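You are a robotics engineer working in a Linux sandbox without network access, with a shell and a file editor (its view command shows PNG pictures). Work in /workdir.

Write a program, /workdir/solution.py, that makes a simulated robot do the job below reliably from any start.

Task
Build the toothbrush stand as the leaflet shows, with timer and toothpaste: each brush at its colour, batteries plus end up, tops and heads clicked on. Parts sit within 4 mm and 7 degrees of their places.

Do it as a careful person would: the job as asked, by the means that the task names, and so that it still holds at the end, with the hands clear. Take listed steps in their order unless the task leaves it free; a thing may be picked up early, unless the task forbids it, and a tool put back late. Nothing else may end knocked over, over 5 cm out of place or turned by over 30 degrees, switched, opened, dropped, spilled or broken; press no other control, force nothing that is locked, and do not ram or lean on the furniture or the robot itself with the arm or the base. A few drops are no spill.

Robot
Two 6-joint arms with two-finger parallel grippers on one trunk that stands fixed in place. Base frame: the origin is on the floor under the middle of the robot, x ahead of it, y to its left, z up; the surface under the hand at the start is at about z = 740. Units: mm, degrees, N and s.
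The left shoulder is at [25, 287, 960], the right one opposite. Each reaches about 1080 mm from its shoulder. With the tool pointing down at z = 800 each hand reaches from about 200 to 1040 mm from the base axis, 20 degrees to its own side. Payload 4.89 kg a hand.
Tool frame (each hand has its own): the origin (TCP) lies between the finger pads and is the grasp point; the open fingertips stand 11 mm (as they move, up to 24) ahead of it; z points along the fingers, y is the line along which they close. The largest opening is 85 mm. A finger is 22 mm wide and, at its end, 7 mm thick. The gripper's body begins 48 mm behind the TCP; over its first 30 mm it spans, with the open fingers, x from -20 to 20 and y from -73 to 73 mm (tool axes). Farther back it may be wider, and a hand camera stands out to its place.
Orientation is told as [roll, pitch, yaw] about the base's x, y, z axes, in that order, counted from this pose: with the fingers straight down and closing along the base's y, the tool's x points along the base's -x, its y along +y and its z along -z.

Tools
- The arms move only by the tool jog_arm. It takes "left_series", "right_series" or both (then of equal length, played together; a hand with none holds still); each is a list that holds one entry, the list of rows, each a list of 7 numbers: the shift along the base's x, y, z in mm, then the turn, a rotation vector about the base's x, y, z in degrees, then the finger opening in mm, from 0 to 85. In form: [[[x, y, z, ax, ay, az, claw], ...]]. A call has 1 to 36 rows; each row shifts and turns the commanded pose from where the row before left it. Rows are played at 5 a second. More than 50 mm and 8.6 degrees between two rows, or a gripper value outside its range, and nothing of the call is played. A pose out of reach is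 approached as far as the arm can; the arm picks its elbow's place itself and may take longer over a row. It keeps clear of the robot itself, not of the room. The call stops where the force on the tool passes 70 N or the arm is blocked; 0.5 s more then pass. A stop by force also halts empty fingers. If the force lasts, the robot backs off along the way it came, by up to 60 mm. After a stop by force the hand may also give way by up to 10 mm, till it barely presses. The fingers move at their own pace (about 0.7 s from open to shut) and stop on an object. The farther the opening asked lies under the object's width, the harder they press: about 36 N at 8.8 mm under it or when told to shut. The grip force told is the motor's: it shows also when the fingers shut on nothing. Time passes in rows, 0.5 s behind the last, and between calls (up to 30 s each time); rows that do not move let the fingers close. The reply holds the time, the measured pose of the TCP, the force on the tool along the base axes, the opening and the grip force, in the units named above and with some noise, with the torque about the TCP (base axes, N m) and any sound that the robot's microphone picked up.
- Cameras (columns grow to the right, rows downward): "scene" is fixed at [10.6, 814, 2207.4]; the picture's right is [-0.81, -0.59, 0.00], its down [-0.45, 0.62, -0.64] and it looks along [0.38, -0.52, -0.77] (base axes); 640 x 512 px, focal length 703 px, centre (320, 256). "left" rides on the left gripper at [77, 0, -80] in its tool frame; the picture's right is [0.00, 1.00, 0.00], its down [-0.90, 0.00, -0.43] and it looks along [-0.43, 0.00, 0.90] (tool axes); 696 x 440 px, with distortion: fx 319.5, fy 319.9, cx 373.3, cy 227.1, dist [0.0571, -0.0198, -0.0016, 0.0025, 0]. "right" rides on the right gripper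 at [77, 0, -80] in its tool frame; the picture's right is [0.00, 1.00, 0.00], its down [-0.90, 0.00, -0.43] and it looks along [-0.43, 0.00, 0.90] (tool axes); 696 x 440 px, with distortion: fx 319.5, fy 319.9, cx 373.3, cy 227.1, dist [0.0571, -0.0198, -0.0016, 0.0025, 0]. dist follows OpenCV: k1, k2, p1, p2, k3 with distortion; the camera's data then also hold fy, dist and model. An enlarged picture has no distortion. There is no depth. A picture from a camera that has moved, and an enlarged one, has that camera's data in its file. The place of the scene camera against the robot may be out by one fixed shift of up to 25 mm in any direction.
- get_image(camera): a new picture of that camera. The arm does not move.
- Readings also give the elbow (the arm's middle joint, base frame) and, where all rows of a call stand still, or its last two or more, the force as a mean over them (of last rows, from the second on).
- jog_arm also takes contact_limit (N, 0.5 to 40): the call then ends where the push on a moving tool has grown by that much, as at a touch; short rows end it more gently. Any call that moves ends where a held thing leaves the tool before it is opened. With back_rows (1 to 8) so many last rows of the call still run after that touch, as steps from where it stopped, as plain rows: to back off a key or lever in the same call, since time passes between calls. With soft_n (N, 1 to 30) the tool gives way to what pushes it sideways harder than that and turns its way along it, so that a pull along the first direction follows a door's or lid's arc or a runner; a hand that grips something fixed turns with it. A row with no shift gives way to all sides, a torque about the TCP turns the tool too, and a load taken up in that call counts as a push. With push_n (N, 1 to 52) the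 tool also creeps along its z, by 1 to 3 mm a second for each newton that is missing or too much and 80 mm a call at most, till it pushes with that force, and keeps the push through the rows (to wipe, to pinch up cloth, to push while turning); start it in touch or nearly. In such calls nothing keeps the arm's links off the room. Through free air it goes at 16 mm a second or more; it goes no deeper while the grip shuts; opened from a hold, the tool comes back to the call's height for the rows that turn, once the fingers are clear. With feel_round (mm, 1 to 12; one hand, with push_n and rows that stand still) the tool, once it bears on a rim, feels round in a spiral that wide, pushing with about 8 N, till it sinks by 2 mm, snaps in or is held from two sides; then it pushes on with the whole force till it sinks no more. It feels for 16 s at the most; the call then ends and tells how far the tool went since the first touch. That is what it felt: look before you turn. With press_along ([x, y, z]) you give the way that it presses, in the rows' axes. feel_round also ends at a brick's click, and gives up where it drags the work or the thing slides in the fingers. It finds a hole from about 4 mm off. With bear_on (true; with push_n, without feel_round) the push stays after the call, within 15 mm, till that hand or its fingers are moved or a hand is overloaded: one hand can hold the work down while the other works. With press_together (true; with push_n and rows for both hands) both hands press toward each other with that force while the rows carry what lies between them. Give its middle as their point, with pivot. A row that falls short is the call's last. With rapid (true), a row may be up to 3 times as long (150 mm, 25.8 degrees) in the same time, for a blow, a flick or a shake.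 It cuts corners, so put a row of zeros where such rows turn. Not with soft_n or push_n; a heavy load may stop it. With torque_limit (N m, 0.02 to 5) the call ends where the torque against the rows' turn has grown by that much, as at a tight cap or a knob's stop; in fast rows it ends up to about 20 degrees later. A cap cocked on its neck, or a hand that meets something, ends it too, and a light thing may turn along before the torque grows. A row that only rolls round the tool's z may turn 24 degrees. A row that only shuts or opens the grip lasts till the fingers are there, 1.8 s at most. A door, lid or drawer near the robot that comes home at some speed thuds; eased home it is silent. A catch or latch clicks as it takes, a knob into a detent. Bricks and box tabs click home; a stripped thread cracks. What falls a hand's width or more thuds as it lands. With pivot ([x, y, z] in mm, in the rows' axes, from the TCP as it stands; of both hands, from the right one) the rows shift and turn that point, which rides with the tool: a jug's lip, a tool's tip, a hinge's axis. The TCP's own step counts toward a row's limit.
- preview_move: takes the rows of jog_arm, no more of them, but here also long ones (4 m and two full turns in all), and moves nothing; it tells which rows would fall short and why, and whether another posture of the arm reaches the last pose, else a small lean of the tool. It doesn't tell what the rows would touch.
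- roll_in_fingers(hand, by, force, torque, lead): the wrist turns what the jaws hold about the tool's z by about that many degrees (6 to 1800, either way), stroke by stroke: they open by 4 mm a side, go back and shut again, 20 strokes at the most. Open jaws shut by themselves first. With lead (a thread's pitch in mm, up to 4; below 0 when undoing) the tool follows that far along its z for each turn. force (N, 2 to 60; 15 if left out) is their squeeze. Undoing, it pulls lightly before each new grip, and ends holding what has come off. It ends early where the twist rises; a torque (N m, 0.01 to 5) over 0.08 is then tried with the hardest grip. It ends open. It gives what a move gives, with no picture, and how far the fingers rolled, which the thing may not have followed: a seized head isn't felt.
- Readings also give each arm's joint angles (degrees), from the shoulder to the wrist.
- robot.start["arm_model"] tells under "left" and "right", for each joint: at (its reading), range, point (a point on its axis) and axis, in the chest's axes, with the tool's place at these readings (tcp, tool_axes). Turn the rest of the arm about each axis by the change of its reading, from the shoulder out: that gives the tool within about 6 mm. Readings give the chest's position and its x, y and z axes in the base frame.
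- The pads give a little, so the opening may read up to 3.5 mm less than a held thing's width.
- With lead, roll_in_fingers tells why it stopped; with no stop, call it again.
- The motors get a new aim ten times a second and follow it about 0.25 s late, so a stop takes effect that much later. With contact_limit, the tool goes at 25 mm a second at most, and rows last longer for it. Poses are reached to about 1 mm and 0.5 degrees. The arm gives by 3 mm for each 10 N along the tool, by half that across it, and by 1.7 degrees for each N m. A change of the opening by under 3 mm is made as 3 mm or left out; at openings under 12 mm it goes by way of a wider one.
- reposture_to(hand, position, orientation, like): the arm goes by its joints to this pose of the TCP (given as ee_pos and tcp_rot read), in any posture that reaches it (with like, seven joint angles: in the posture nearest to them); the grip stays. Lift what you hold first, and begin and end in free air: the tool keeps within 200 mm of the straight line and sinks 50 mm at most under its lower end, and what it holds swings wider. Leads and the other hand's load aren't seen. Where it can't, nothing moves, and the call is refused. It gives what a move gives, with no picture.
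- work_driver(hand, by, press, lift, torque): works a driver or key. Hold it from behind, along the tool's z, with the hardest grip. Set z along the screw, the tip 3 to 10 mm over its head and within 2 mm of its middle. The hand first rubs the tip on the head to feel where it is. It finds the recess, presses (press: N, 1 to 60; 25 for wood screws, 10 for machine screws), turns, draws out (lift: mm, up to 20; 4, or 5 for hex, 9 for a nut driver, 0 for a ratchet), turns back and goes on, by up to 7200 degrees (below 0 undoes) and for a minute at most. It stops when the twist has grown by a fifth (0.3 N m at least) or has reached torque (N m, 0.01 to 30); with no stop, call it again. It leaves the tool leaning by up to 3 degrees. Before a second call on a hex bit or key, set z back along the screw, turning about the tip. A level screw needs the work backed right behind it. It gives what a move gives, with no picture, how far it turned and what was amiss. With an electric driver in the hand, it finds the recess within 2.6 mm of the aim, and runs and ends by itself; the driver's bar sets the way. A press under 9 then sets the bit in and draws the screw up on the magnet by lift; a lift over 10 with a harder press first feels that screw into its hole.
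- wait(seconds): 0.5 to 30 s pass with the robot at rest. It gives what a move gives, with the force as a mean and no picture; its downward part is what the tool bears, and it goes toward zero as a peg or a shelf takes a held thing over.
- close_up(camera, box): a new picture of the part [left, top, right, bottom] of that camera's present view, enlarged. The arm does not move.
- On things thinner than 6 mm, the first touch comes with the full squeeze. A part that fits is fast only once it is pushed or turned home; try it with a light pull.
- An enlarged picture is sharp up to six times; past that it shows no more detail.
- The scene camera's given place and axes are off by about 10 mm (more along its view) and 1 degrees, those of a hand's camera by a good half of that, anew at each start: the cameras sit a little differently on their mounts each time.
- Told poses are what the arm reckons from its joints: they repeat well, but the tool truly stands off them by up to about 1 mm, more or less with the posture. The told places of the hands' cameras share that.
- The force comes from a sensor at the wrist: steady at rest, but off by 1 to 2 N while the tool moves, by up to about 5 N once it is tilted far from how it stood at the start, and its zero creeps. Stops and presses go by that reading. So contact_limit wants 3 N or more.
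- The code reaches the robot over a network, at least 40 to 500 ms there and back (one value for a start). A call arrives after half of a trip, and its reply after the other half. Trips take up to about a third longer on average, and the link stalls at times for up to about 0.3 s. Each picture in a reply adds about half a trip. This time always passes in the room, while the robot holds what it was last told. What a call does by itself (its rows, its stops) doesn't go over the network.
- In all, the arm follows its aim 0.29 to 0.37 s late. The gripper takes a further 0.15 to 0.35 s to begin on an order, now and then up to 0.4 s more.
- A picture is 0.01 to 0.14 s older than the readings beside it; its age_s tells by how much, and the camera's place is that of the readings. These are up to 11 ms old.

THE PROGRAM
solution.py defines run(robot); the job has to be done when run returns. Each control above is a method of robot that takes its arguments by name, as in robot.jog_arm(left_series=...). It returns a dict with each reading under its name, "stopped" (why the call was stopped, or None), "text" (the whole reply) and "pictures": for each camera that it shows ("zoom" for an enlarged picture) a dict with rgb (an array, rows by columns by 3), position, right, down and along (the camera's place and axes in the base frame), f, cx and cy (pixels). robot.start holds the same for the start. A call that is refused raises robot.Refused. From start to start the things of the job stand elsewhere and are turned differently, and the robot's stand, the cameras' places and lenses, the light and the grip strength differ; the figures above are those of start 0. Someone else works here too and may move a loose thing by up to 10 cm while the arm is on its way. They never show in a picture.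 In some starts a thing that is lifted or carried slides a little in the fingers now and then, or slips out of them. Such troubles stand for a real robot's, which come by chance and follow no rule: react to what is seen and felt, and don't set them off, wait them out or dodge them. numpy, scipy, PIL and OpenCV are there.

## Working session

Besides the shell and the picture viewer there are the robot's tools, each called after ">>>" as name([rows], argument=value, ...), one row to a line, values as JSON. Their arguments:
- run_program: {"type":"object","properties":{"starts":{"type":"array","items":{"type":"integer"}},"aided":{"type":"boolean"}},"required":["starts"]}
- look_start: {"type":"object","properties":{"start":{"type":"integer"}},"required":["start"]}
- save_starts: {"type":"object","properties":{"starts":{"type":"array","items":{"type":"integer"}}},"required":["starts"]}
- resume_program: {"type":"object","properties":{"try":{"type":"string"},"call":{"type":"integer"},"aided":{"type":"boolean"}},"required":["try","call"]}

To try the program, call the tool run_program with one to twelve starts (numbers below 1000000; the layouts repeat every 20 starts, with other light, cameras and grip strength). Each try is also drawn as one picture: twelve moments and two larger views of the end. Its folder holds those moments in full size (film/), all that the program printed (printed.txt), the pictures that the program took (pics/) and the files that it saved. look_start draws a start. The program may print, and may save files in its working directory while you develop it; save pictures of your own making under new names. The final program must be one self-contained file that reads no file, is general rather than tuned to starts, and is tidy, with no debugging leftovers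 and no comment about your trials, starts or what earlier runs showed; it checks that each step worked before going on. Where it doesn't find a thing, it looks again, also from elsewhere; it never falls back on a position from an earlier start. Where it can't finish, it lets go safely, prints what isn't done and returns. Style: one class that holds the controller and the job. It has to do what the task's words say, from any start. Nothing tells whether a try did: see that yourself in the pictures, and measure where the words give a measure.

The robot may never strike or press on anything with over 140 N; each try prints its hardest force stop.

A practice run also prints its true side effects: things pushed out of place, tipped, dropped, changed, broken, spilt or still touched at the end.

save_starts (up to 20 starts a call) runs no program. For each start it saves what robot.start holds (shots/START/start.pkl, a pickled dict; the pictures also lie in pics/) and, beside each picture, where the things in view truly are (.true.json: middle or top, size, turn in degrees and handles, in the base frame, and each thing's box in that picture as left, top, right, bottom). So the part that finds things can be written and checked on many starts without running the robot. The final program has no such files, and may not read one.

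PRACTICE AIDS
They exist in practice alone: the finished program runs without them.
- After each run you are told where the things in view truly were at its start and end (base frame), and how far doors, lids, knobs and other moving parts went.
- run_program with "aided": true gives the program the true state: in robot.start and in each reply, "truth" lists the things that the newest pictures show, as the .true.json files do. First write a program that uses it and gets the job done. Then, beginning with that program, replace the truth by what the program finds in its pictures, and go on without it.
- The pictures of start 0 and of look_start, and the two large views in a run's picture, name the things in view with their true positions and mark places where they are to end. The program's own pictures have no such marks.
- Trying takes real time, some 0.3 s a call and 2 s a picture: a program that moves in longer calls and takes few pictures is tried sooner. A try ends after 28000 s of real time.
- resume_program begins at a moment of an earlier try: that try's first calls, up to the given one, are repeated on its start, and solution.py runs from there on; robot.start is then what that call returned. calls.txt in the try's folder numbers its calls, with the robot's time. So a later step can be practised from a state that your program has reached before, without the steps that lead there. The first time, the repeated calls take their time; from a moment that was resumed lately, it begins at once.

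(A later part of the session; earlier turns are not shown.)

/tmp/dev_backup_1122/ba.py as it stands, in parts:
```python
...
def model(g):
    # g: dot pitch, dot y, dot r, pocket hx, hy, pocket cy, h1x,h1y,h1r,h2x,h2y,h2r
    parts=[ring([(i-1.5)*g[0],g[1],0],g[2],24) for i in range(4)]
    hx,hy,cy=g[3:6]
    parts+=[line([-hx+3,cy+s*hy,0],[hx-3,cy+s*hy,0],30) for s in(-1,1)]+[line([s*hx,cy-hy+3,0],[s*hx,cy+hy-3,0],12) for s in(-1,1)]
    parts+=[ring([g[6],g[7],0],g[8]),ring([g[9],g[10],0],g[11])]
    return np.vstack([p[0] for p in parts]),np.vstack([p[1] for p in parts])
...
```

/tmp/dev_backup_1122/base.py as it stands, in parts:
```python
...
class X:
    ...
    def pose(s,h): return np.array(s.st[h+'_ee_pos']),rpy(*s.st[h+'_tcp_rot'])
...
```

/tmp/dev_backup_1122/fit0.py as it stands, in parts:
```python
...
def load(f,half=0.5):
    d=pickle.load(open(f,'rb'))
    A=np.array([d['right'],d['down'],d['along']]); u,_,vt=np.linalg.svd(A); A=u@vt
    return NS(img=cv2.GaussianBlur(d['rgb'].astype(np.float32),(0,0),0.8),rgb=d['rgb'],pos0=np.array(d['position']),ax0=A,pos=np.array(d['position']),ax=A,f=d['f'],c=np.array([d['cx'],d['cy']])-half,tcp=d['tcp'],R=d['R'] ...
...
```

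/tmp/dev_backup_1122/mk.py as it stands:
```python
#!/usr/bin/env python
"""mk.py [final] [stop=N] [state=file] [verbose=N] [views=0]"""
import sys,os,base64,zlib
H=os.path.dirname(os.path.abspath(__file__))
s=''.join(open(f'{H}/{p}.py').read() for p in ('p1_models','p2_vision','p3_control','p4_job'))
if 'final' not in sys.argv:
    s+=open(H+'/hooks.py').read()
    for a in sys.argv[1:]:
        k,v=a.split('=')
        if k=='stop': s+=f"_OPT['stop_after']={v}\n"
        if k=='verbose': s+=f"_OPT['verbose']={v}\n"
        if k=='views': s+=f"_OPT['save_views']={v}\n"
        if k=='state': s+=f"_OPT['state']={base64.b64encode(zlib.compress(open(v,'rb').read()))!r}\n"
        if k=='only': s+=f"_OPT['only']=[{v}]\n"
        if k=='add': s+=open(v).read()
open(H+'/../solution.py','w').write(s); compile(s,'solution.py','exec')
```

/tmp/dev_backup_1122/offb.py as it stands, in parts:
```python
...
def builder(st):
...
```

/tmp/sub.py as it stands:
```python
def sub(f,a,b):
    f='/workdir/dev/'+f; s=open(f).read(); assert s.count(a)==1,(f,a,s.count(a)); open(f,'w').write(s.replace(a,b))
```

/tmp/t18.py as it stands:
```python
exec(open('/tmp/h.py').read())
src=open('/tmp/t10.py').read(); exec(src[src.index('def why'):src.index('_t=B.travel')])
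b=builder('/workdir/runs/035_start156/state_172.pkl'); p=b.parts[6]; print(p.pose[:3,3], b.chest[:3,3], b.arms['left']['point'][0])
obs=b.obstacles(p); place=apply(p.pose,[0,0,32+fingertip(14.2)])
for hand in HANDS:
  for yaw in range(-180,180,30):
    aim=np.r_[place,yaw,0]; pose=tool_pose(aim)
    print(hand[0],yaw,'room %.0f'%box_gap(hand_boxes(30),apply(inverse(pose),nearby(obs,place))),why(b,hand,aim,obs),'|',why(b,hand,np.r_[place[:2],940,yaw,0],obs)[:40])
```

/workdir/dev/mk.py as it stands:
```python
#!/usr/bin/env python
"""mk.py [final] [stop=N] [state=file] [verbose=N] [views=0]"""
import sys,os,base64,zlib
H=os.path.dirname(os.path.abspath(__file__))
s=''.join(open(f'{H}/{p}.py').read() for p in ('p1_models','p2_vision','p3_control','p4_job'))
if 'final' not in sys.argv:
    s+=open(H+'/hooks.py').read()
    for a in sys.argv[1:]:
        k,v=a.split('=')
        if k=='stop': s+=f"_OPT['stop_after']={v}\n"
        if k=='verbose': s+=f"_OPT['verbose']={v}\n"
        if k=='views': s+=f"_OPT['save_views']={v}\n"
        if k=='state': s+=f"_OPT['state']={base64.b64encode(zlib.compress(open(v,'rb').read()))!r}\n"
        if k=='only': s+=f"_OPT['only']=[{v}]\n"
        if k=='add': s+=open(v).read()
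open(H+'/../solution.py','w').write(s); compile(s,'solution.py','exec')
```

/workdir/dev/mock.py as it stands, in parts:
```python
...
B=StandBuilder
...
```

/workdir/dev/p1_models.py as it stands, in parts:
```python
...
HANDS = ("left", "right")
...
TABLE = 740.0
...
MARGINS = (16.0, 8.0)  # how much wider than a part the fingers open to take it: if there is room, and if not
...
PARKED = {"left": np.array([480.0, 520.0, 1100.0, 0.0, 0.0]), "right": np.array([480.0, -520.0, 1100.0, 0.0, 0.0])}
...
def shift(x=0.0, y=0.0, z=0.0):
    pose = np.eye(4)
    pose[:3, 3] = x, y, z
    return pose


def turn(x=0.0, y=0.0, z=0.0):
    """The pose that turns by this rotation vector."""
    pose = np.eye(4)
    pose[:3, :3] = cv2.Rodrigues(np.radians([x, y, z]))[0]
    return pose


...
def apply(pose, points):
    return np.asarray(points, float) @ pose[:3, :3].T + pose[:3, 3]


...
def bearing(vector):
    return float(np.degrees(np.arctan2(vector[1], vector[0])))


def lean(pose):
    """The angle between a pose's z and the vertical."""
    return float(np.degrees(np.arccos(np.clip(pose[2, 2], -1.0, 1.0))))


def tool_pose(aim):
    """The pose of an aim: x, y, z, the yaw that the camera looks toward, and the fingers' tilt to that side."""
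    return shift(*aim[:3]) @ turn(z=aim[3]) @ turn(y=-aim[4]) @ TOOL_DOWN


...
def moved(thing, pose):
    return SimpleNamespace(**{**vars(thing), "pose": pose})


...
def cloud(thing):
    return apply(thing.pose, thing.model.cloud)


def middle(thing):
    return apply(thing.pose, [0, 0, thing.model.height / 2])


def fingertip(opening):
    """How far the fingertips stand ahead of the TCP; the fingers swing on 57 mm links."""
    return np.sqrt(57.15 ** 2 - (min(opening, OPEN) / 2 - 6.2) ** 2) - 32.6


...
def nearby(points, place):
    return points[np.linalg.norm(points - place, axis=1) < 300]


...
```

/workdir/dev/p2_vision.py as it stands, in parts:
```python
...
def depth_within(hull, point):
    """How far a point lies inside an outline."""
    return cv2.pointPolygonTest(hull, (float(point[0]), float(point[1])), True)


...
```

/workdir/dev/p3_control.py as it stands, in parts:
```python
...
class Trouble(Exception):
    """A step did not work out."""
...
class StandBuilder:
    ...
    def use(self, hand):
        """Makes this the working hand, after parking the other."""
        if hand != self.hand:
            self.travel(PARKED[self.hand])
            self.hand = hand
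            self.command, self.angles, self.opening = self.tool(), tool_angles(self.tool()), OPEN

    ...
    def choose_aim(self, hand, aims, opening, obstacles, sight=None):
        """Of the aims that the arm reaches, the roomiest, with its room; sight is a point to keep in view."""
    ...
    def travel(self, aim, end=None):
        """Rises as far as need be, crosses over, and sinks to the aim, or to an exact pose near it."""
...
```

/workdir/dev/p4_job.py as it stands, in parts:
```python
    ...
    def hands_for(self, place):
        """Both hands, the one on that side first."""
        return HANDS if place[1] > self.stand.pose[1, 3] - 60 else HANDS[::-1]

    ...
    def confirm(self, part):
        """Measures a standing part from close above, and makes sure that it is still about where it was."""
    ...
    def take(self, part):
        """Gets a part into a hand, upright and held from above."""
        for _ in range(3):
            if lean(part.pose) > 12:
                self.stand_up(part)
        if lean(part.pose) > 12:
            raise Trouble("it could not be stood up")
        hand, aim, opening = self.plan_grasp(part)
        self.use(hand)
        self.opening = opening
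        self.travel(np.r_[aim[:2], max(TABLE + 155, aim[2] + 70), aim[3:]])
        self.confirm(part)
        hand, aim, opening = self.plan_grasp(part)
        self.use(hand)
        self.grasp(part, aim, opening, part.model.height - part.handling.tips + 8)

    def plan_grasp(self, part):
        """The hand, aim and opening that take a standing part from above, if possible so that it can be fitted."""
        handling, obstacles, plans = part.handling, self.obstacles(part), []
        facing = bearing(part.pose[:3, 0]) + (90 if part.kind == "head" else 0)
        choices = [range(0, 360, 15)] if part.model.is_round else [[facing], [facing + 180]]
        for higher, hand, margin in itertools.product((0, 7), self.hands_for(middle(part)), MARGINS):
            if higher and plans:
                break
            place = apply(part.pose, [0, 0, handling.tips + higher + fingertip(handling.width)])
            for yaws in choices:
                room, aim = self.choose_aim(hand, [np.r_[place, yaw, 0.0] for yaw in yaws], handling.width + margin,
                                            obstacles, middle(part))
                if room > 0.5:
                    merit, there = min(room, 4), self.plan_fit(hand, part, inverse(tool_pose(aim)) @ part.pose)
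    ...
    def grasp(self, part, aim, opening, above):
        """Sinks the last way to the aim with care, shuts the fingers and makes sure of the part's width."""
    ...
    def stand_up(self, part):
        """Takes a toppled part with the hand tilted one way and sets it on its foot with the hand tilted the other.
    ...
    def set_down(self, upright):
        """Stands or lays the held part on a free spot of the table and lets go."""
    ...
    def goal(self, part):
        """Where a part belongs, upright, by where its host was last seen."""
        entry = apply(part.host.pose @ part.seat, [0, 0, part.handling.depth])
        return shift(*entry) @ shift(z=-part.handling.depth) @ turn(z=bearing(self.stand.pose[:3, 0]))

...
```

```bash
cd /workdir/dev; cat p1_models.py
```

```text
"""Build the toothbrush stand that the leaflet shows, with two arms and their hand cameras.

Parts are found by matching coloured models to survey pictures and measured by fitting the
models' edges to close-ups. Each is measured again in the fingers, fitted by touch and checked.
Units are mm, degrees and N. A pose is a 4 x 4 matrix. A part's frame has its origin in the
middle of its foot and z up; the stand's x runs from red to blue and its dots face -y.
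"""
import contextlib
import itertools
import re
from types import SimpleNamespace

import cv2
import numpy as np
from scipy.interpolate import interp1d
from scipy.optimize import least_squares
from scipy.spatial.transform import Rotation

HANDS = ("left", "right")
COLOURS = ("red", "yellow", "green", "blue")
SLOTS = dict(zip(COLOURS, (-82.5, -27.5, 27.5, 82.5)))
HUES = {"red": (3, 9), "orange": (22, 5.5), "wood": (31, 7), "yellow": (47, 8), "green": (120, 28),
        "teal": (176, 17), "blue": (216, 14), "purple": (265, 22)}
TABLE = 740.0
RACK_HEIGHT = 12.0
DOT_Y = -29.55
CAMERA_PLACE = np.array([77.0, 0.0, -80.0])
CAMERA_AXES = np.array([[0.0, -0.9027, -0.4303], [1.0, 0.0, 0.0], [0.0, -0.4303, 0.9027]])
TOOL_DOWN = np.diag([-1.0, 1.0, -1.0, 1.0])
OPEN, ROOMY = 85.0, 15.0
MARGINS = (16.0, 8.0)  # how much wider than a part the fingers open to take it: if there is room, and if not
JOINT_MARGINS = np.array([8, 8, 0, 11, 8, 8, 3])
REACH = 1050.0
SAME_AIM = np.array([25, 25, 55, 8, 8, 8])  # how near to an aim that was not reached no other is tried
CRUISE = TABLE + 310  # the height at which a hand carries any part over the finished brushes
ARM_RADII = np.array([80] * 7 + [50])  # along the forearm, at the wrist and at the flange
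ROW_SHIFT, CARRY_SHIFT, ROW_TURN = 46.0, 32.0, 8.0
CLEARANCE = 20.0
RUN_UP = np.array([3, 3, 6, 0, 0, 1.5])
TOUCH, FIRM = 4.0, 40.0
FOUND = 0.22
ATTEMPTS = 10
SCAN_OFFSETS = (0.0, -70.0, 70.0)
PARKED = {"left": np.array([480.0, 520.0, 1100.0, 0.0, 0.0]), "right": np.array([480.0, -520.0, 1100.0, 0.0, 0.0])}
SURVEY = {"left": [(460, 60), (670, 60), (670, 360), (460, 360)],
          "right": [(460, -460), (670, -460), (670, -200), (460, -200)]}
CALIBRATION = [(0, 290, -80, -15), (-50, 270, -10, -42), (50, 270, 0, -5), (0, 290, 80, -15), (50, 250, 30, -30),
               (-40, 330, 0, -20)]  # place along the stand, distance, yaw, tilt
# By kind: the fingertips' height on the part, its width there, how far under its width the fingers are sent,
# the way from first meeting its host to its seat, and the last part of that way, in which it may be tight.
HANDLING = {kind: SimpleNamespace(tips=tips, width=width, bite=bite, depth=depth, tight=tight,
                                  drop=7.5 * (kind == "battery"), clicks=kind in ("top", "head"))
            for kind, (tips, width, bite, depth, tight) in {
                "liner": (21.5, 40, OPEN, 20, 16.5), "barrel": (30, 23, OPEN, 28, 24.5),
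                "battery": (32, 14.2, OPEN, 38, 34.5), "top": (16, 23, OPEN, 20, 5), "head": (48, 10.5, OPEN, 18, 14.5),
                "timer": (60, 25, 6, 20, 16.5), "paste": (105, 7, 7, 20, 16.5)}.items()}
DROOPS = {"top": 1.0, "head": 1.0, "paste": 7.5}  # how far a lying part's axis dips
LEAFLET_AXES = np.array([[0.492, 0.0, 0.870], [0.0, 1.0, 0.0]])
RAY_STEPS = np.r_[0.8, 1.5, 2.5, np.arange(4.0, 130.0, 3.5)]


# ---------------------------------------------------------------- geometry

def shift(x=0.0, y=0.0, z=0.0):
    pose = np.eye(4)
    pose[:3, 3] = x, y, z
    return pose


def turn(x=0.0, y=0.0, z=0.0):
    """The pose that turns by this rotation vector."""
    pose = np.eye(4)
    pose[:3, :3] = cv2.Rodrigues(np.radians([x, y, z]))[0]
    return pose


def twist(six):
    return shift(*six[:3]) @ turn(*six[3:])


def difference(goal, pose):
    """The shift and the rotation vector, in the base's axes, that take a pose to the goal."""
    rotation = Rotation.from_matrix(goal[:3, :3] @ pose[:3, :3].T)
    return np.r_[goal[:3, 3] - pose[:3, 3], rotation.as_rotvec(degrees=True)]


def advance(pose, six):
    return shift(*pose[:3, 3] + six[:3]) @ turn(*six[3:]) @ shift(*-pose[:3, 3]) @ pose


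def inverse(pose):
    return np.linalg.inv(pose)


def apply(pose, points):
    return np.asarray(points, float) @ pose[:3, :3].T + pose[:3, 3]


def unit(vectors):
    return vectors / np.maximum(np.linalg.norm(vectors, axis=-1, keepdims=True), 1e-9)


def wrap(angle):
    return (angle + 180.0) % 360.0 - 180.0


def bearing(vector):
    return float(np.degrees(np.arctan2(vector[1], vector[0])))


def lean(pose):
    """The angle between a pose's z and the vertical."""
    return float(np.degrees(np.arccos(np.clip(pose[2, 2], -1.0, 1.0))))


def tool_pose(aim):
    """The pose of an aim: x, y, z, the yaw that the camera looks toward, and the fingers' tilt to that side."""
    return shift(*aim[:3]) @ turn(z=aim[3]) @ turn(y=-aim[4]) @ TOOL_DOWN


def tool_angles(pose):
    return np.array([bearing(pose[:3, 1]) - 90, np.degrees(np.arctan2(-pose[2, 0], -pose[2, 2]))])


def eased(rows):
    """Shares of a way that takes so many rows at full speed, with a soft start and end."""
    time = np.linspace(0, 1, int(np.ceil(1.5 * rows + 0.8)) + 1)[1:]
    return time ** 2 * (3 - 2 * time)


def stairs(start, end, step):
    """Heights from below the start down to the end, at most a step apart."""
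    return list(np.linspace(start, end, int(np.ceil(max(start - end, 0) / step)) + 1)[1:])


def straight(start, goal):
    """The poses, a row each, of the straight way to a goal."""
    way = difference(goal, start)
    rows = max(np.linalg.norm(way[:3]) / ROW_SHIFT, np.linalg.norm(way[3:]) / ROW_TURN)
    return [advance(start, share * way) for share in eased(rows)]


def grid(*axes):
    return np.array(list(itertools.product(*axes)), float)


def ramp(values, low, high):
    return np.clip((values - low) / (high - low), 0.0, 1.0)


# ---------------------------------------------------------------- models

def circle(z, radius, x=0.0, y=0.0, count=40):
    """Points of a level circle, each followed by its tangent."""
    angle = (np.arange(count) + 0.5) * 2 * np.pi / count
    cos, sin = np.cos(angle), np.sin(angle)
    return np.c_[x + radius * cos, y + radius * sin, z + 0 * cos, -sin, cos, 0 * cos]


def line(start, end, count):
    """Points of a straight edge, each followed by its tangent."""
    start, end = np.array(start, float), np.array(end, float)
    along = (np.arange(count)[:, None] + 0.5) / count
    return np.c_[start + along * (end - start), np.tile(unit(end - start), (count, 1))]


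def rectangle(z, half_x, half_y, corner=3.0):
    sides = []
    for side in (-1, 1):
        sides.append(line([corner - half_x, side * half_y, z], [half_x - corner, side * half_y, z], 40))
        sides.append(line([side * half_x, corner - half_y, z], [side * half_x, half_y - corner, z], 14))
    return np.vstack(sides)


def section(z, half_x, paint, half_y=None, y=0.0, power=2.0):
    """A level cut through a part, a superellipse; its paint holds up to the next cut."""
    return (z, half_x, half_x if half_y is None else half_y, y, power), paint


def loft(sections, edges, *marks):
    """A part's model: surface samples, sharp edges, and the middles of its coloured marks."""
    rows = np.array([row for row, _ in sections], float)
    paints = [paint for _, paint in sections]
    closed = np.vstack([rows[0] * [1, 0, 0, 1, 1], rows, rows[-1] * [1, 0, 0, 1, 1]])
    angle = (np.arange(48) + 0.5) * np.pi / 24
    cos, sin = np.cos(angle), np.sin(angle)

    def ring(z, half_x, half_y, y, power):
        scale = (np.abs(cos) ** power + np.abs(sin) ** power) ** (-1 / power)
        return np.c_[half_x * scale * cos, y + half_y * scale * sin, z + 0 * cos]

    points, rises, labels = [], [], []
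    for low, high, paint in zip(closed, closed[1:], paints[:1] + paints):
        low, high = ring(*low), ring(*high)
        count = int(np.ceil(np.linalg.norm(high - low, axis=1).max() / 2.5))
        for step in range(count):
            points.append(low + (step + 0.5) / count * (high - low))
            rises.append((high - low) / count)
            labels.append(paint)
    points, rises = np.array(points), np.array(rises)
    faces = np.cross(np.roll(points, -1, 1) - np.roll(points, 1, 1), rises) / 2
    return SimpleNamespace(
        rows=rows, height=rows[-1, 0], points=points, rises=unit(rises), faces=faces,
        paints=np.repeat(np.array(labels)[:, None], len(angle), 1), edges=np.vstack(edges),
        cloud=np.vstack([points[::2, ::4].reshape(-1, 3), points[-1, :1]]),
        marks=np.array(marks, float), is_round=bool(np.all(rows[:, 1] == rows[:, 2])))


def slab(half_x, half_y, height, edges):
    """The model of a box, which is measured by the sharp edges of its top alone."""
    xs, ys = (np.linspace(-half, half, int(half / 4) + 1) for half in (half_x, half_y))
    return SimpleNamespace(
        rows=np.array([[z, half_x, half_y, 0.0, 30.0] for z in (0.0, height)]), height=height,
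        points=None, edges=np.vstack(edges), cloud=grid(xs, ys, [0, height / 2, height]), is_round=False)


MODELS = {
    "stand": slab(175, 40, 26, [rectangle(26, 110.5, 20.55), circle(26, 13.95, -143), circle(26, 17.55, 143)]
                  + [circle(26, 5.57, x, DOT_Y, 24) for x in SLOTS.values()]),
    "liner": slab(110, 20, 32, [rectangle(31.3, 109.6, 19.6, 6)]
                  + [circle(32, 13.15, x) for x in SLOTS.values()]),
    "barrel": loft([section(0, 11.5, "own"), section(50, 11.5, "own"), section(50, 9.25, "own"),
                    section(58, 9.25, "own")],
                   [circle(0.4, 11.3), circle(50, 11.5), circle(58, 9.25), circle(58, 8.1)], (0, 0, 33)),
    "battery": loft([section(0, 7.1, "own"), section(34.5, 7.1, "white"), section(48.7, 7.1, "any"),
                     section(48.7, 2.5, "any"), section(50.3, 2.5, "any")],
                    [circle(0.3, 7.1), circle(34.5, 7.1), circle(48.7, 7.1)], (0, 0, 17)),
    "top": loft([section(0, 11.5, "white"), section(22, 11.5, "own"), section(40, 11.4, "white"),
                 section(57, 9.2, "white"), section(65, 7.0, "white"), section(65, 1.6, "any"),
                 section(82, 1.6, "any"), section(83, 0.8, "any")],
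                [circle(0, 11.5), circle(22, 11.5), circle(40, 11.4), circle(65, 7.0)], (0, 0, 31)),
    "head": loft([section(0, 6.5, "white"), section(2, 6.5, "own"), section(11, 6.5, "white"),
                  section(19, 6.5, "white"), section(30, 4.5, "white"), section(52, 3.7, "white")]
                 + [section(z, 4.2, paint, 7, -4.5, 6)
                    for z, paint in [(52, "white"), (58.5, "any"), (65, "white"), (71.3, "white")]]
                 + [section(71.3, 5.25, "white", 2.5, 0, 4), section(74, 4.9, "white", 2.1, 0, 4)],
                 [circle(0, 6.5), circle(2, 6.5), circle(11, 6.5), line([-3.5, 2.2, 73.6], [3.5, 2.2, 73.6], 10)]
                 + [line([x, -11, 70], [x, -3, 70], 8) for x in (-4.2, 4.2)]
                 + [line([x, 0, 60], [x, 0, 72], 6) for x in (-5.25, 5.25)]
                 + [line([-4, -11.5, z], [4, -11.5, z], 6) for z in (58.5, 65)],
                 (0, 0, 6.5), (0, -9, 62)),
    "timer": loft([section(0, 12.5, "own"), section(12, 12.5, "own"), section(12, 11.7, "any"),
                   section(73, 11.7, "any"), section(73, 12.5, "own"), section(85, 12.5, "own")],
                  [circle(0.4, 12.3), circle(12, 12.5), circle(73, 12.5), circle(84.6, 12.3)], (0, 0, 82)),
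    "paste": loft([section(0, 16, "own"), section(20, 16, "any"), section(20, 15.6, "white"),
                   section(35, 17, "white", 14.1), section(57, 19, "label", 11.2), section(76, 20.6, "white", 8.2),
                   section(113, 24, "white", 1.3), section(120, 24, "white", 1.2, 0, 4)],
                  [circle(0.4, 15.9), circle(20, 15.6)] + [line([-23, y, 120], [23, y, 120], 20) for y in (-1.1, 1.1)],
                  (0, 0, 10), (0, 0, 66)),
}
RACK = np.vstack([grid(np.linspace(-90, 90, 19), np.linspace(-25, 25, 6), [0]), grid([-66, -22, 22, 66], [0], [10, 20])])
MODELS["head"].paints[(MODELS["head"].paints == "any") & (MODELS["head"].points[..., 1] < -3)] = "tuft"
MODELS["paste"].paints[(MODELS["paste"].paints == "label") & (abs(MODELS["paste"].points[..., 0]) < 12)] = "own"


def new_thing(kind, colour=None, host=None, seat=None):
    """A thing that has not been found yet; it belongs at the pose seat in the frame of its host."""
    return SimpleNamespace(kind=kind, colour=colour, model=MODELS[kind], handling=HANDLING.get(kind),
                           pose=None, host=host, seat=seat, fitted=False)


def moved(thing, pose):
    return SimpleNamespace(**{**vars(thing), "pose": pose})


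def spins(part, step):
    """The turns about its own axis that leave a part the same."""
    return range(0, 360, step if part.model.is_round else 360 if part.kind == "head" else 180)


def name(part):
    if part.kind == "battery":
        return f"the battery of the {part.host.colour} brush"
    return f"the {part.colour} {part.kind}" if part.colour in COLOURS else f"the {part.kind}"


def inside(thing, points, skin=0.35):
    """Which points lie deeper than the skin within a thing."""
    local, rows = apply(inverse(thing.pose), points), thing.model.rows
    z = local[..., 2]
    half_x, half_y, y, power = (np.interp(z, rows[:, 0], rows[:, k]) for k in range(1, 5))
    across = np.abs(local[..., 0]) / np.maximum(half_x - skin, 0.01)
    deep = np.abs(local[..., 1] - y) / np.maximum(half_y - skin, 0.01)
    within = np.minimum(across, 2) ** power + np.minimum(deep, 2) ** power < 1
    return within & (z > skin) & (z < thing.model.height - skin)


def cloud(thing):
    return apply(thing.pose, thing.model.cloud)


def middle(thing):
    return apply(thing.pose, [0, 0, thing.model.height / 2])


def fingertip(opening):
    """How far the fingertips stand ahead of the TCP; the fingers swing on 57 mm links."""
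    return np.sqrt(57.15 ** 2 - (min(opening, OPEN) / 2 - 6.2) ** 2) - 32.6


def hand_boxes(opening):
    """The hand as boxes (low and high corner) in the tool frame; the first six are the fingers."""
    tip, gap = fingertip(opening), opening / 2
    finger = [[-11, gap, tip - 38, 11, gap + 7.5, tip], [-9, gap + 7, tip - 42, 9, gap + 13.5, tip - 6],
              [-16, gap + 2, tip - 66, 16, gap + 33, tip - 39]]
    mirrored = [[x0, -y1, z0, x1, -y0, z1] for x0, y0, z0, x1, y1, z1 in finger]
    links = max(56.0, gap + 34)
    body = [[-20, -links, -70, 20, links, -46], [-20, -links - 11, -103, 20, links + 11, -58],
            [-38, -38, -330, 38, 38, -102], [-56, -19, -121, -30, 19, -82], [38, -22, -127, 99, 22, -82]]
    return np.array(finger + mirrored + body, float).reshape(-1, 2, 3)


def width_between(part, tool):
    """A part's width between the pads of a hand at this pose."""
    surface = part.model.cloud if part.model.points is None else part.model.points.reshape(-1, 3)
    x, y, z = apply(inverse(tool) @ part.pose, surface).T
    reached = (np.abs(x) < 11) & (z < fingertip(part.handling.width)) & (z > -14)
    return float(np.ptp(y[reached])) if reached.any() else part.handling.width


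def box_gap(boxes, points):
    """The least distance from the points to the boxes."""
    beyond = np.maximum(np.maximum(boxes[:, :1] - points, points - boxes[:, 1:]), 0.0)
    return float(np.sqrt((beyond ** 2).sum(-1).min())) if len(points) else np.inf


def nearby(points, place):
    return points[np.linalg.norm(points - place, axis=1) < 300]


def bounds(thing):
    """A list with the box around a thing, in its own frame."""
    return np.array([[thing.model.cloud.min(0), thing.model.cloud.max(0)]])


def box_free(thing, obstacles):
    """Whether the obstacles keep well clear of the box around a thing."""
    return box_gap(bounds(thing), apply(inverse(thing.pose), nearby(obstacles, middle(thing)))) > 10


def underside(pose, boxes):
    """The height of the lowest corner of boxes that are given in the frame of a pose."""
    return pose[2, 3] + (boxes * pose[2, :3]).min(1).sum(1).min()


def lift_to_clear(pose, boxes, points, margin):
    """How far boxes, given in the frame of a pose, must rise to be over the points and the table by a margin."""
    points = points[np.linalg.norm(points[:, :2] - pose[:2, 3], axis=1) < 150 + 2 * min(lean(pose), 180 - lean(pose))]
    local, up = apply(inverse(pose), points), pose[2, :3] + 1e-9
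    first, second = (local - boxes[:, :1] + margin) / up, (local - boxes[:, 1:] - margin) / up
    enter, leave = np.minimum(first, second).max(-1), np.maximum(first, second).min(-1)
    return leave[enter < leave].max(initial=TABLE + 1.4 * margin - underside(pose, boxes))


def line_gap(start, end, points):
    """The least distance from the points to a straight stretch."""
    share = np.clip((points - start) @ (end - start) / np.sum((end - start) ** 2), 0, 1)
    return float(np.linalg.norm(points - start - share[:, None] * (end - start), axis=1).min(initial=np.inf))
```

```bash
cd /workdir/dev; cat /tmp/h.py; cat /tmp/t10.py | head -40; python mk.py >/dev/null; python /tmp/t18.py
```

```text
exec(open('/workdir/dev/offb.py').read().replace("os.path.dirname(os.path.abspath(__file__))","'/workdir/dev'"))
import sys
sys.argv=['x']+sys.argv[1:]
__name__='m'
exec(open('/workdir/dev/mock.py').read())
def why(s,hand,aim,obstacles):
    joints = np.array(s.arms[hand]["at"], float); home = s.arm_at(hand, joints)[2]; start = np.r_[home[:3, 3], tool_angles(home)]
    for share in (0.2, 0.4, 0.6, 0.8, 1, 1, 1, 1):
        points, axes, pose = s.arm_at(hand, joints); miss = difference(tool_pose(start + share * (aim - start)), pose)
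        slopes = np.c_[np.radians(np.cross(axes, pose[:3, 3] - points)), axes].T
        joints += np.clip(np.linalg.lstsq(slopes, miss, rcond=1e-4)[0], -60, 60)
    low, high = np.array(s.arms[hand]["range"]).T
    spots = np.vstack([np.linspace(points[3], points[4], 6), points[5:]])
    gaps = np.linalg.norm(obstacles - spots[:, None], axis=-1).min(1, initial=np.inf)
    return f"miss {np.abs(miss).max():.0f} j {joints.round()} lim {np.nonzero((low < high) & (np.minimum(joints - low, high - joints) < JOINT_MARGINS))[0]} gaps {(np.minimum(gaps, spots[:, 2] - TABLE)-ARM_RADII).min():.0f}"
_t=B.travel
def travel(s,aim,end=None):
    try: _t(s,aim,end)
    except NoWay:
        print('NOWAY',s.hand,'held' if s.held else '',np.r_[s.command[:3,3],s.angles].round(),'->',aim.round(), sys._getframe(1).f_code.co_name)
        obs=s.obstacles(); ways=list(s.ways_to(aim))
        for way in [ways[0], ways[min(21,len(ways)-1)]]:
            bad=[st for st in way[:0:-4] if not s.arm_fits(s.hand,st,obs)]
            print('  bad',len(bad),'of',len(way[:0:-4]),bad[len(bad)//2].round(),why(s,s.hand,bad[len(bad)//2],obs))
        if sys._getframe(1).f_code.co_name!='look_at': raise SystemExit
        raise
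B.travel=travel
for seed in map(int,sys.argv[1].split(',')):
    b,part,f=case(seed); print('##',seed,part.kind,middle(part).round(),'heading %.0f'%bearing(part.pose[:3,2]))
    try: b.place(part)
    except SystemExit: pass
[888.07  53.72 740.  ] [ -0.2   0.1 959.9] [60.0, 420.0, 0.0]
l -180 room 23 miss 0 j [  15.   73.    0.   24.   97.   90. -165.] lim [] gaps 88 | miss 256 j [  15.   54.    0.   39.   93
l -150 room 25 miss 0 j [  15.   73.   -0.   24.   97.   90. -135.] lim [] gaps 88 | miss 241 j [  15.   55.   -0.   38.   93
l -120 room 33 miss 0 j [  15.   73.   -0.   24.   97.   90. -105.] lim [] gaps 88 | miss 229 j [  15.   56.    0.   37.   93
l -90 room 34 miss 0 j [ 15.  73.  -0.  24.  97.  90. -75.] lim [] gaps 88 | miss 222 j [ 15.  56.   0.  36.  92.  90
l -60 room 33 miss 0 j [ 15.  73.  -0.  24.  97.  90. -45.] lim [] gaps 88 | miss 222 j [ 15.  56.  -0.  36.  92.  90
l -30 room 38 miss 0 j [ 15.  73.   0.  24.  97.  90. -15.] lim [] gaps 88 | miss 228 j [ 15.  56.  -0.  36.  93.  90
l 0 room 47 miss 0 j [15. 73. -0. 24. 97. 90. 15.] lim [] gaps 88 | miss 240 j [15. 55.  0. 37. 93. 90. 15.]
l 30 room 38 miss 0 j [15. 73.  0. 24. 97. 90. 45.] lim [] gaps 88 | miss 255 j [15. 55.  0. 39. 93. 90. 45.]
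l 60 room 33 miss 0 j [15. 73. -0. 24. 97. 90. 75.] lim [] gaps 88 | miss 269 j [15. 54. -0. 40. 94. 90. 75.]
l 90 room 34 miss 0 j [ 15.  73.  -0.  24.  97.  90. 105.] lim [] gaps 88 | miss 279 j [ 15.  53.   0.  41.  94.  90
l 120 room 33 miss 0 j [ 15.  73.   0.  24.  97.  90. 135.] lim [] gaps 88 | miss 282 j [ 15.  53.   0.  41.  94.  90
l 150 room 25 miss 0 j [ 15.  73.   0.  24.  97.  90. 165.] lim [] gaps 88 | miss 277 j [ 15.  53.   0.  41.  94.  90
r -180 room 23 miss 29 j [ 22. 144.   0. -60.  25.  90. 202.] lim [1 3 6] gaps 63 | miss 170 j [ 22.  69.  -0.  15.  84.  90
r -150 room 25 miss 29 j [ 22. 145.   0. -60.  25.  90. 172.] lim [1 3] gaps 63 | miss 170 j [ 22.  69.  -0.  15.  84.  90
r -120 room 33 miss 29 j [ 22. 145.  -0. -60.  25.  90. 142.] lim [1 3] gaps 62 | miss 170 j [ 22.  69.   0.  15.  84.  90
r -90 room 34 miss 29 j [ 22. 145.   0. -60.  25.  90. 112.] lim [1 3] gaps 62 | miss 170 j [ 22.  69.   0.  15.  84.  90
r -60 room 33 miss 29 j [ 22. 145.   0. -60.  25.  90.  82.] lim [1 3] gaps 62 | miss 170 j [22. 69.  0. 15. 84. 90. 82.]
r -30 room 38 miss 29 j [ 22. 145.   0. -60.  25.  90.  52.] lim [1 3] gaps 62 | miss 170 j [22. 69.  0. 15. 84. 90. 52.]
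r 0 room 47 miss 29 j [ 22. 145.   0. -60.  25.  90.  22.] lim [1 3] gaps 62 | miss 170 j [22. 69. -0. 15. 84. 90. 22.]
r 30 room 38 miss 29 j [ 22. 145.   0. -60.  25.  90.  -8.] lim [1 3] gaps 62 | miss 170 j [22. 69. -0. 15. 84. 90. -8.]
r 60 room 33 miss 29 j [ 22. 145.  -0. -60.  25.  90. -38.] lim [1 3] gaps 62 | miss 170 j [ 22.  69.  -0.  15.  84.  90
r 90 room 34 miss 29 j [ 22. 145.  -0. -60.  25.  90. -68.] lim [1 3] gaps 62 | miss 170 j [ 22.  69.   0.  15.  84.  90
r 120 room 33 miss 29 j [ 22. 145.  -0. -60.  25.  90. -98.] lim [1 3] gaps 62 | miss 170 j [ 22.  69.  -0.  15.  84.  90
r 150 room 25 miss 29 j [  22.  145.   -0.  -60.   25.   90. -128.] lim [1 3] gaps 62 | miss 170 j [  22.   69.    0.   15.   84
```

```bash
cd /workdir; ls runs | tr '\n' ' '; ls shots | tr '\n' ' '; cat dev/hooks.py
```

```text
002_start7 003_start7 004_start7 005_start7 006_start0 006_start11 006_start14 006_start18 006_start19 006_start2 006_start3 006_start5 006_start6 006_start8 007_start7 008_start7 009_start7 010_start7 011_start7 012_start7 013_start7 014_start2 015_start2 016_start2 017_start2 018_start2 018_start6 019_start5 019_start6 020_start100 020_start101 020_start104 020_start109 020_start110 020_start112 020_start113 020_start115 020_start116 020_start117 021_start2 021_start5 022_start5 023_start5 024_start5 025_start101 025_start104 025_start109 025_start113 026_start0 026_start104 026_start19 026_start7 027_start0 027_start104 027_start11 027_start19 027_start3 027_start8 028_start0 028_start104 028_start19 028_start6 029_start110 029_start112 029_start114 029_start115 029_start117 029_start118 030_start114 031_start114 032_start118 032_start121 032_start122 032_start123 032_start125 032_start128 033_start129 033_start131 033_start133 033_start136 034_start129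 034_start131 034_start133 034_start136 035_start145 035_start149 035_start151 035_start153 035_start156 035_start159 036_start149 0 1 10 11 12 13 14 15 16 17 18 19 2 3 4 5 6 7 8 9 

# ================= dev hooks (not part of the final program)
import pickle as _pk, time as _tm, base64 as _b64, traceback as _tb, zlib as _zl
np.set_printoptions(precision=2, suppress=True, linewidth=220)
_S = SimpleNamespace(b=None, n=0, calls=0, quiet=False)
_OPT = dict(save_views=True, stop_after=None, state=None, verbose=True)
class _Robot:
    def __init__(s, r): s.r = r; s.start = r.start; s.Refused = r.Refused; s.truth = r.start.get('truth')
    def __getattr__(s, name):
        def call(**kw):
            r = getattr(s.r, name)(**kw); _S.calls += 1
            if r.get('truth'): s.truth = r['truth']
            if name == 'jog_arm' and _OPT['verbose']:
                h = 'left' if 'left_series' in kw else 'right'; rows = np.array(kw[h + '_series'][0])
                opts = {k: v for k, v in kw.items() if not k.endswith('series')}
                known = ('left_', 'right_', 'chest', 'clock', 'left joints', 'right joints', 'stops so far', 'stopped', 'truth')
                extra = ' | '.join(l for l in r['text'].split('\n') if l.strip() and not l.startswith(known))[:200]
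                if opts or r['stopped'] or extra or not rows[:, :6].any() or _OPT['verbose'] > 1:
                    print(f"   #{_S.calls} t{r['clock']} {h[0]} n{len(rows)} d{rows[:, :3].sum(0)} {opts or ''} -> {r[h+'_ee_pos']} {r[h+'_tcp_rot']} F{r[h+'_force']} o{r[h+'_opening']}/{r[h+'_gripper_force']}", extra, (r['stopped'] or '')[:95])
            return r
        return call
def _dump(v): return dict(rgb=v.rgb, f=v.focal, cx=v.centre[0] + .5, cy=v.centre[1] + .5, tcp=v.tool[:3, 3], R=v.tool[:3, :3], opening=v.opening, hand=[h for h in HANDS if _S.b.cameras[h] is v.camera][0])
def _bare(t): return dict(kind=t.kind, colour=t.colour, pose=None if t.pose is None else t.pose.copy())
_fit = fit_edges
def fit_edges(views, thing, spread, pivot=None, others=(), reach=3.0):
    before = _bare(thing); share = _fit(views, thing, spread, pivot, others, reach)
    import sys; who = sys._getframe(1).f_code.co_name
    if who == 'calibrate' or who in ('judge', 'measure_lying') or (who == 'measure_grip' and spread[2] > 1) or (who == 'confirm' and reach > 2) or not views: return share
    v = views[0]; im = np.ascontiguousarray(v.rgb[..., ::-1]).copy()
    for q in project(v, outline(v, thing, others)[0]): cv2.circle(im, tuple(np.round(q * 16).astype(int)), 9, (255, 0, 255), -1, cv2.LINE_AA, 4)
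    tag = f"f{_S.n:03d}_{who}_{thing.kind}_{thing.colour}"; _S.n += 1
    cv2.imwrite(tag + '.jpg', im, [1, 92])
    if _OPT['save_views']: _pk.dump(dict(view=_dump(v), mount=v.camera.mount, grey=v.camera.grey, before=before, after=_bare(thing), spread=spread, pivot=pivot, others=[_bare(o) for o in others], reach=reach), open(tag + '.pkl', 'wb'))
    d = difference(thing.pose, before['pose']); tr = ''
    cand = [t for t in _S.b.robot.truth or [] if thing.kind in t['name'] and (thing.colour not in COLOURS or thing.colour in t['name'])]
    if cand:
        t = min(cand, key=lambda t: np.linalg.norm(middle(thing) - t['centre'])); tr = f"vs truth {middle(thing) - t['centre']} yaw {bearing(thing.pose[:3,0]):.1f}/{t['yaw']} tilt {lean(thing.pose):.1f}/{t['tilt']}"
    print(f"  {tag} share {share:.2f} moved {d} at {thing.pose[:3,3]} {tr}")
    return share
_jb = measure_lying
def measure_lying(views, part, others):
    before = _bare(part); score = _jb(views, part, others)
    if _OPT['save_views']: _pk.dump(dict(views=[_dump(v) for v in views], state=_state(_S.b), before=before, index=[p is part for p in _S.b.parts].index(True), truth=_S.b.robot.truth), open(f'both_{_S.calls}.pkl', 'wb'))
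    print('  both ways', len(views), 'score %.2f' % score, 'flipped' if part.pose[:3, 2] @ before['pose'][:3, 2] < 0 else '', [round(end_mark(v, part), 2) for v in views]); return score
_cal = calibrate
def calibrate(views, stand):
    q = _cal(views, stand); m = difference(views[0].camera.mount, mount_pose(np.zeros(6)))
    print('  calibrate', len(views), 'q %.2f' % q, 'mount', m, 'stand', stand.pose[:3, 3], '%.2f' % bearing(stand.pose[:3, 0])); return q
def _state(b, full=False):
    return dict(cams={h: vars(c) for h, c in b.cameras.items()}, things=[(t.pose, t.fitted) for t in [b.stand, *b.parts]],
                rest={k: v for k, v in vars(b).items() if k not in ('robot', 'readings', 'arms', 'chest', 'cameras', 'stand', 'liner', 'parts', 'held', 'scenery')}, scenery=[_dump(v) for v in b.scenery] if full else [],
                held=[t is b.held for t in b.parts], arms=b.arms, chest=b.chest, pics={h: b.robot.start['pictures'][h] | dict(rgb=np.zeros((440, 696, 0))) for h in HANDS}, calls=_S.calls, n=_S.n, readings={k: v for k, v in b.readings.items() if k.startswith(HANDS + ('chest', 'clock'))})
def _wrap(name, pre=None, post=None):
    f = getattr(StandBuilder, name)
    def g(s, *a, **k):
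        if pre: pre(s, *a, **k)
        r = f(s, *a, **k)
        if post: post(s, r, *a, **k)
        return r
    setattr(StandBuilder, name, g)
def _pre_take(s, part):
    if _OPT['stop_after'] is not None and [p is part for p in s.parts].index(True) > _OPT['stop_after']: raise SystemExit
    print(f"== take {part.kind} {part.colour} call {_S.calls} t {s.readings['clock']} wall {_tm.time() - _S.t0:.0f}")
    _pk.dump(_state(s), open(f'state_{_S.calls}.pkl', 'wb'))
def _pre_search(s, views, wanted, *a, **k):
    if _OPT['save_views']: _pk.dump(dict(views=[_dump(v) for v in views], state=_state(s, True), wanted=[[p is w for p in s.parts].index(True) for w in wanted], truth=s.robot.start.get('truth'), now=s.robot.truth), open(f'search_{_S.calls}.pkl', 'wb'))
def _post_search(s, r, views, wanted, *a, **k):
    print('  found', '; '.join(f"{p.kind[:4]} {(p.colour or '')[:3]} " + ('NONE' if p.pose is None else f"{middle(p)[0]:.0f},{middle(p)[1]:.0f}" + ('L' if lean(p.pose) > 20 else '')) for p in wanted))
def _post_grip(s, r, view):
    print('  grip', r, apply(s.grip, [0, 0, 0]), 'axis', s.grip[:3, 2] * 57.3, 'x', s.grip[:3, 0] * 57.3, 'colour %.2f' % (likeness([view], moved(s.held, s.tool() @ s.grip), np.zeros((1, 3)))[0] if s.held.colour else 0))
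def _post_insert(s, r, part): print('  INSERT', part.kind, part.colour, 'left %.1f' % (s.height() - s.tool_for(s.goal(part))[2, 3] - part.handling.drop), s.clicked)
_wrap('insert', None, _post_insert)
_wrap('measure_grip', None, _post_grip); _wrap('take', _pre_take); _wrap('search', _pre_search, _post_search)
_place = StandBuilder.place
def _place2(s, part):
    if _OPT.get('only') and [p is part for p in s.parts].index(True) not in _OPT['only']: return True
    return _place(s, part)
StandBuilder.place = _place2
_inspect = StandBuilder.inspect
def _inspect2(s):
    if _OPT.get('only'): raise SystemExit
    _inspect(s)
StandBuilder.inspect = _inspect2
_init = StandBuilder.__init__
def _init2(s, robot):
    st = _OPT['state'] and _pk.loads(_zl.decompress(_b64.b64decode(_OPT['state'])))
    if st: robot.start = {**st['readings'], **robot.start, 'arm_model': st['arms'], 'pictures': {h: p | dict(rgb=np.zeros((440, 696, 3), np.uint8)) for h, p in st['pics'].items()}}
    _init(s, robot); _S.b = s
    if st:
        for h in HANDS: vars(s.cameras[h]).update(st['cams'][h])
        for t, (pose, fitted) in zip([s.stand, *s.parts], st['things']): t.pose, t.fitted = pose, fitted
        vars(s).update(st['rest']); s.held = next((t for t, h in zip(s.parts, st['held']) if h), None); _S.calls, _S.n = st['calls'], st['n']
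StandBuilder.__init__ = _init2
_run = run
def run(robot):
    _S.t0 = _tm.time()
    try: _run(_Robot(robot))
    except SystemExit: print('stopped early')
    except Exception: _tb.print_exc(file=__import__('sys').stdout)
    print('wall', round(_tm.time() - _S.t0), '\n' * 3 + ' ' * 2500)
```

```bash
cd /workdir/dev; cat > /tmp/e1.py <<'EOF'
exec(open('/tmp/sub.py').read())
sub('p4_job.py','''        """Gets a part into a hand, upright and held from above."""
        for _ in range(3):
            if lean(part.pose) > 12:
                self.stand_up(part)
        if lean(part.pose) > 12:
            raise Trouble("it could not be stood up")
        hand, aim, opening = self.plan_grasp(part)
        self.use(hand)
        self.opening = opening
        self.travel(np.r_[aim[:2], max(TABLE + 155, aim[2] + 70), aim[3:]])
        self.confirm(part)
        hand, aim, opening = self.plan_grasp(part)
        self.use(hand)
        self.grasp(part, aim, opening, part.model.height - part.handling.tips + 8)

    def plan_grasp(self, part):
        """The hand, aim and opening that take a standing part from above, if possible so that it can be fitted."""
        handling, obstacles, plans = part.handling, self.obstacles(part), []
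        facing = bearing(part.pose[:3, 0]) + (90 if part.kind == "head" else 0)
        choices = [range(0, 360, 15)] if part.model.is_round else [[facing], [facing + 180]]
        for higher, hand, margin in itertools.product((0, 7), self.hands_for(middle(part)), MARGINS):
            if higher and plans:
                break
            place = apply(part.pose, [0, 0, handling.tips + higher + fingertip(handling.width)])
            for yaws in choices:
                room, aim = self.choose_aim(hand, [np.r_[place, yaw, 0.0] for yaw in yaws], handling.width + margin,
                                            obstacles, middle(part))
''','''        """Gets a part into a hand, upright and held from above; one that takes a tilted hand is first stood nearer."""
        for _ in range(4):
            if lean(part.pose) > 12:
                self.stand_up(part)
                continue
            hand, aim, opening = self.plan_grasp(part)
            self.use(hand)
            self.opening = opening
            self.travel(np.r_[aim[:2], max(TABLE + 155, aim[2] + 70), aim[3:]])
            self.confirm(part)
            hand, aim, opening = self.plan_grasp(part)
            self.use(hand)
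            self.grasp(part, aim, opening, part.model.height - part.handling.tips + 8 + 0.2 * abs(aim[4]))
            if not aim[4]:
                return
            self.set_down(True)
        raise Trouble("it could not be taken from above")

    def plan_grasp(self, part):
        """The hand, aim and opening that take a standing part, if possible from above and so that it can be fitted."""
        handling, obstacles, plans = part.handling, self.obstacles(part), []
        facing = bearing(part.pose[:3, 0]) + (90 if part.kind == "head" else 0)
        choices = [range(0, 360, 15)] if part.model.is_round else [[facing], [facing + 180]]
        pads = [0, 0, fingertip(handling.width) - 10]
        for (higher, tilt), hand, margin in itertools.product(GRASPS, self.hands_for(middle(part)), MARGINS):
            if (higher or tilt) and plans:
                break
            place = apply(part.pose, [0, 0, handling.tips + higher + 10])
            for yaws in choices:
                aims = [np.r_[place - apply(tool_pose([0, 0, 0, yaw, tilt]), pads), yaw, tilt] for yaw in yaws]
                room, aim = self.choose_aim(hand, aims, handling.width + margin, obstacles, middle(part))
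''')
sub('p1_models.py','''JOINT_MARGINS =''','''GRASPS = ((0, 0), (7, 0), (0, -25), (0, 25), (0, -45))  # how much higher and how tilted a grasp is, best first
JOINT_MARGINS =''')
EOF
python /tmp/e1.py; python mk.py
cat > full.py <<'EOF'
"""full.py layouts seeds [move] : planning-only run of the whole job from a layout's first state"""
import sys
_args=sys.argv[1:]; __name__='m'
exec(open('/workdir/dev/mock.py').read())
def first_state(layout):
    for d in sorted(glob.glob('/workdir/runs/0[23]*_start*'),reverse=True):
        if int(d.split('start')[1])%20!=layout: continue
        fs=sorted(glob.glob(d+'/state_*.pkl'),key=lambda f:int(f.split('_')[-1][:-4]))
        for f in fs[:1]:
            st=pickle.load(open(f,'rb'))
            if not any(x[1] for x in st['things']) and all(x[0] is not None for x in st['things']): return f
def setup(layout,seed,move):
    rng=np.random.default_rng(seed*100+layout); f=first_state(layout)
    if hasattr(B,'poses'): del B.poses
    b=builder(pickle.load(open(f,'rb')))
    b.poses={h:tool_pose(PARKED[h]) for h in HANDS}; b.poses[b.hand]=b.command; b.rows=0; b.log=[]; b.unreached={h:[] for h in HANDS}
    if move:
        for part in b.parts:
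            if part.kind=='head' or rng.uniform()>move: continue
            for _ in range(50):
                a=rng.uniform(0,6.3); pose=shift(*rng.uniform(40,100)*np.array([np.cos(a),np.sin(a)]))@part.pose@turn(z=rng.uniform(-30,30)); pts=cloud(moved(part,pose))
                if min(depth_within(b.table_outline,p) for p in pts[::20])<10: continue
                obs=b.obstacles(part); obs=obs[obs[:,2]<TABLE+130]
                if np.linalg.norm(nearby(obs,pose[:3,3])[:,None,:2]-pts[::5,:2],axis=-1).min(initial=99)<12: continue
                part.pose=pose; break
    return b,f
if _args:
  for layout in map(int,_args[0].split(',')):
    for seed in map(int,_args[1].split(',')):
        b,f=setup(layout,seed,float(_args[2]) if len(_args)>2 else 0); t0=time.time(); notes=[]
        for i,part in enumerate(b.parts):
            out=io.StringIO(); b.log=[]; m=middle(part)[:2].round()
            try:
                with _c.redirect_stdout(out): b.place(part)
                res=''
            except DeadEnd: res='FAIL'; part.pose=b.goal(part); part.fitted=True; b.held=None
            tr=[l.split(': ')[1] for l in out.getvalue().split('\n') if l]
            if res or tr or len(b.log)>1: notes.append(f"\n    {res} {i} {part.kind} {m} {' '.join(b.log)} { {x:tr.count(x) for x in tr} or ''}")
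        print(layout,seed,f.split('/')[-2],'rows',b.rows,'%.0fs'%(time.time()-t0),''.join(notes),flush=True)
EOF
(python full.py 16,0,1,2,3,4,5,6,7,8 0 > /tmp/fa.txt 2>&1 & python full.py 9,10,11,12,13,14,15,17,18,19 0 > /tmp/fb.txt 2>&1; wait); cat /tmp/fa.txt /tmp/fb.txt
```

```text
16 0 035_start156 rows 1846 38s 
     6 battery [888.  54.] l-25 l0 
     9 top [ 611. -346.] r-45 r0 
     10 top [ 616. -496.] r0 r-45 r0 
     11 top [ 709. -250.] r0 r35 r0 
     12 top [ 524. -427.] r-45 r0 
0 0 028_start0 rows 1834 34s 
     9 top [ 593. -391.] r-45 r0 
     10 top [ 665. -637.] r-45 r0 
     11 top [ 673. -372.] r0 r-45 r0 
     12 top [ 559. -516.] r-45 r0 
1 0 032_start121 rows 1804 34s 
     9 top [ 446. -313.] r0 r-45 r0 
     10 top [ 464. -552.] r35 r0 
     11 top [ 532. -300.] r0 r35 r0 
     12 top [ 488. -458.] r-45 r0 
2 0 032_start122 rows 1528 32s 
     10 top [ 590. -622.] r-45 r0 
     11 top [ 675. -310.] r35 r0 
     12 top [ 581. -438.] r-45 r0 
3 0 032_start123 rows 1887 39s 
     9 top [ 580. -348.] r0 r-45 r0 
     10 top [ 529. -510.] r-45 r0 
     11 top [ 420. -260.] r-45 r0 
     12 top [ 516. -252.] r0 r-45 r0 
4 0 028_start104 rows 1621 37s 
     9 top [ 505. -420.] r-45 r0 
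     10 top [ 567. -564.] r-45 r0 
     11 top [ 494. -328.] r35 r0 
     12 top [ 352. -455.] r-45 r0 
5 0 035_start145 rows 1994 49s 
     9 top [ 641. -482.] r0 r35 r0 
     10 top [ 587. -583.] r-45 r0 
     11 top [ 677. -303.] r0 r35 r0 
     12 top [ 499. -532.] r-45 r0 
6 0 028_start6 rows 1589 36s 
     10 top [ 617. -502.] r-45 r0 
     11 top [ 630. -204.] r-45 r0 
     12 top [ 597. -394.] r-45 r0 
7 0 026_start7 rows 1763 40s 
     9 top [ 441. -336.] r0 r-45 r0 
     10 top [ 436. -411.] r0 r-45 r0 
     11 top [ 579. -344.] r35 r0 
8 0 032_start128 rows 2067 42s 
     9 top [ 538. -315.] r0 r-45 r0 
     10 top [ 522. -457.] r-45 r0 
     11 top [ 514. -212.] r0 r-45 r0 
     12 top [ 406. -389.] r0 r-45 r0 
9 0 035_start149 rows 1792 32s 
     9 top [ 595. -316.] r-20 r35 r0 
     10 top [ 464. -493.] r-45 r0 
     11 top [ 473. -251.] r-45 r0 
     12 top [ 501. -388.] r-45 r0 
10 0 029_start110 rows 1632 29s 
     9 top [ 381. -330.] r-45 r0 
     10 top [ 487. -501.] r-45 r0 
     11 top [ 498. -243.] r-45 r0 
     12 top [ 385. -454.] r-45 r0 
11 0 035_start151 rows 1690 35s 
     9 top [ 504. -378.] r35 r0 
     10 top [ 661. -495.] r-45 r0 
     11 top [ 704. -341.] r0 r-45 r0 
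     12 top [ 570. -447.] r45 r0 
12 0 029_start112 rows 1832 35s 
     9 top [ 514. -370.] r0 r-45 r0 
     10 top [ 566. -481.] r-45 r0 
     11 top [ 634. -216.] r-45 r0 
     12 top [ 652. -351.] r-45 r0 
13 0 035_start153 rows 1716 41s 
     9 top [ 521. -389.] r35 r0 
     10 top [ 462. -546.] r-45 r0 
     11 top [ 548. -264.] r35 r0 
     12 top [ 415. -402.] r0 r-45 r0 
14 0 029_start114 rows 1753 38s 
     9 top [ 489. -297.] r-45 r0 
     10 top [ 471. -392.] r0 r-45 r0 
     11 top [ 480. -194.] r-45 r0 
     12 top [ 563. -232.] r-45 r0 
15 0 029_start115 rows 1647 39s 
     9 top [ 490. -233.] r-45 r0 
     10 top [ 524. -373.] r-45 r0 
     11 top [ 602. -222.] r0 r-45 r0 
     12 top [ 594. -308.] r-45 r0 
17 0 029_start117 rows 1737 42s 
     9 top [ 482. -412.] r-45 r0 
     10 top [ 421. -518.] r-45 r0 
     11 top [ 464. -313.] r0 r-45 r0 
     12 top [ 399. -421.] r-45 r0 
18 0 032_start118 rows 1752 36s 
     9 top [ 499. -338.] r-45 r0 
     10 top [ 537. -499.] r-45 r0 
     11 top [ 582. -283.] r0 r-45 r0 
     12 top [ 551. -385.] r-45 r0 
19 0 035_start159 rows 1951 48s 
     5 battery [699. 341.] l0 r0 {'the hand cannot get to its place with this grip': 1}
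     9 top [ 604. -479.] r35 r0 
     10 top [ 515. -562.] r-45 r0 
     11 top [ 516. -396.] r0 r-45 r0 
     12 top [ 663. -651.] r-45 r0 
     14 head [ 763. -513.] r0 r0 {'the hand cannot get to its place with this grip': 1}
```

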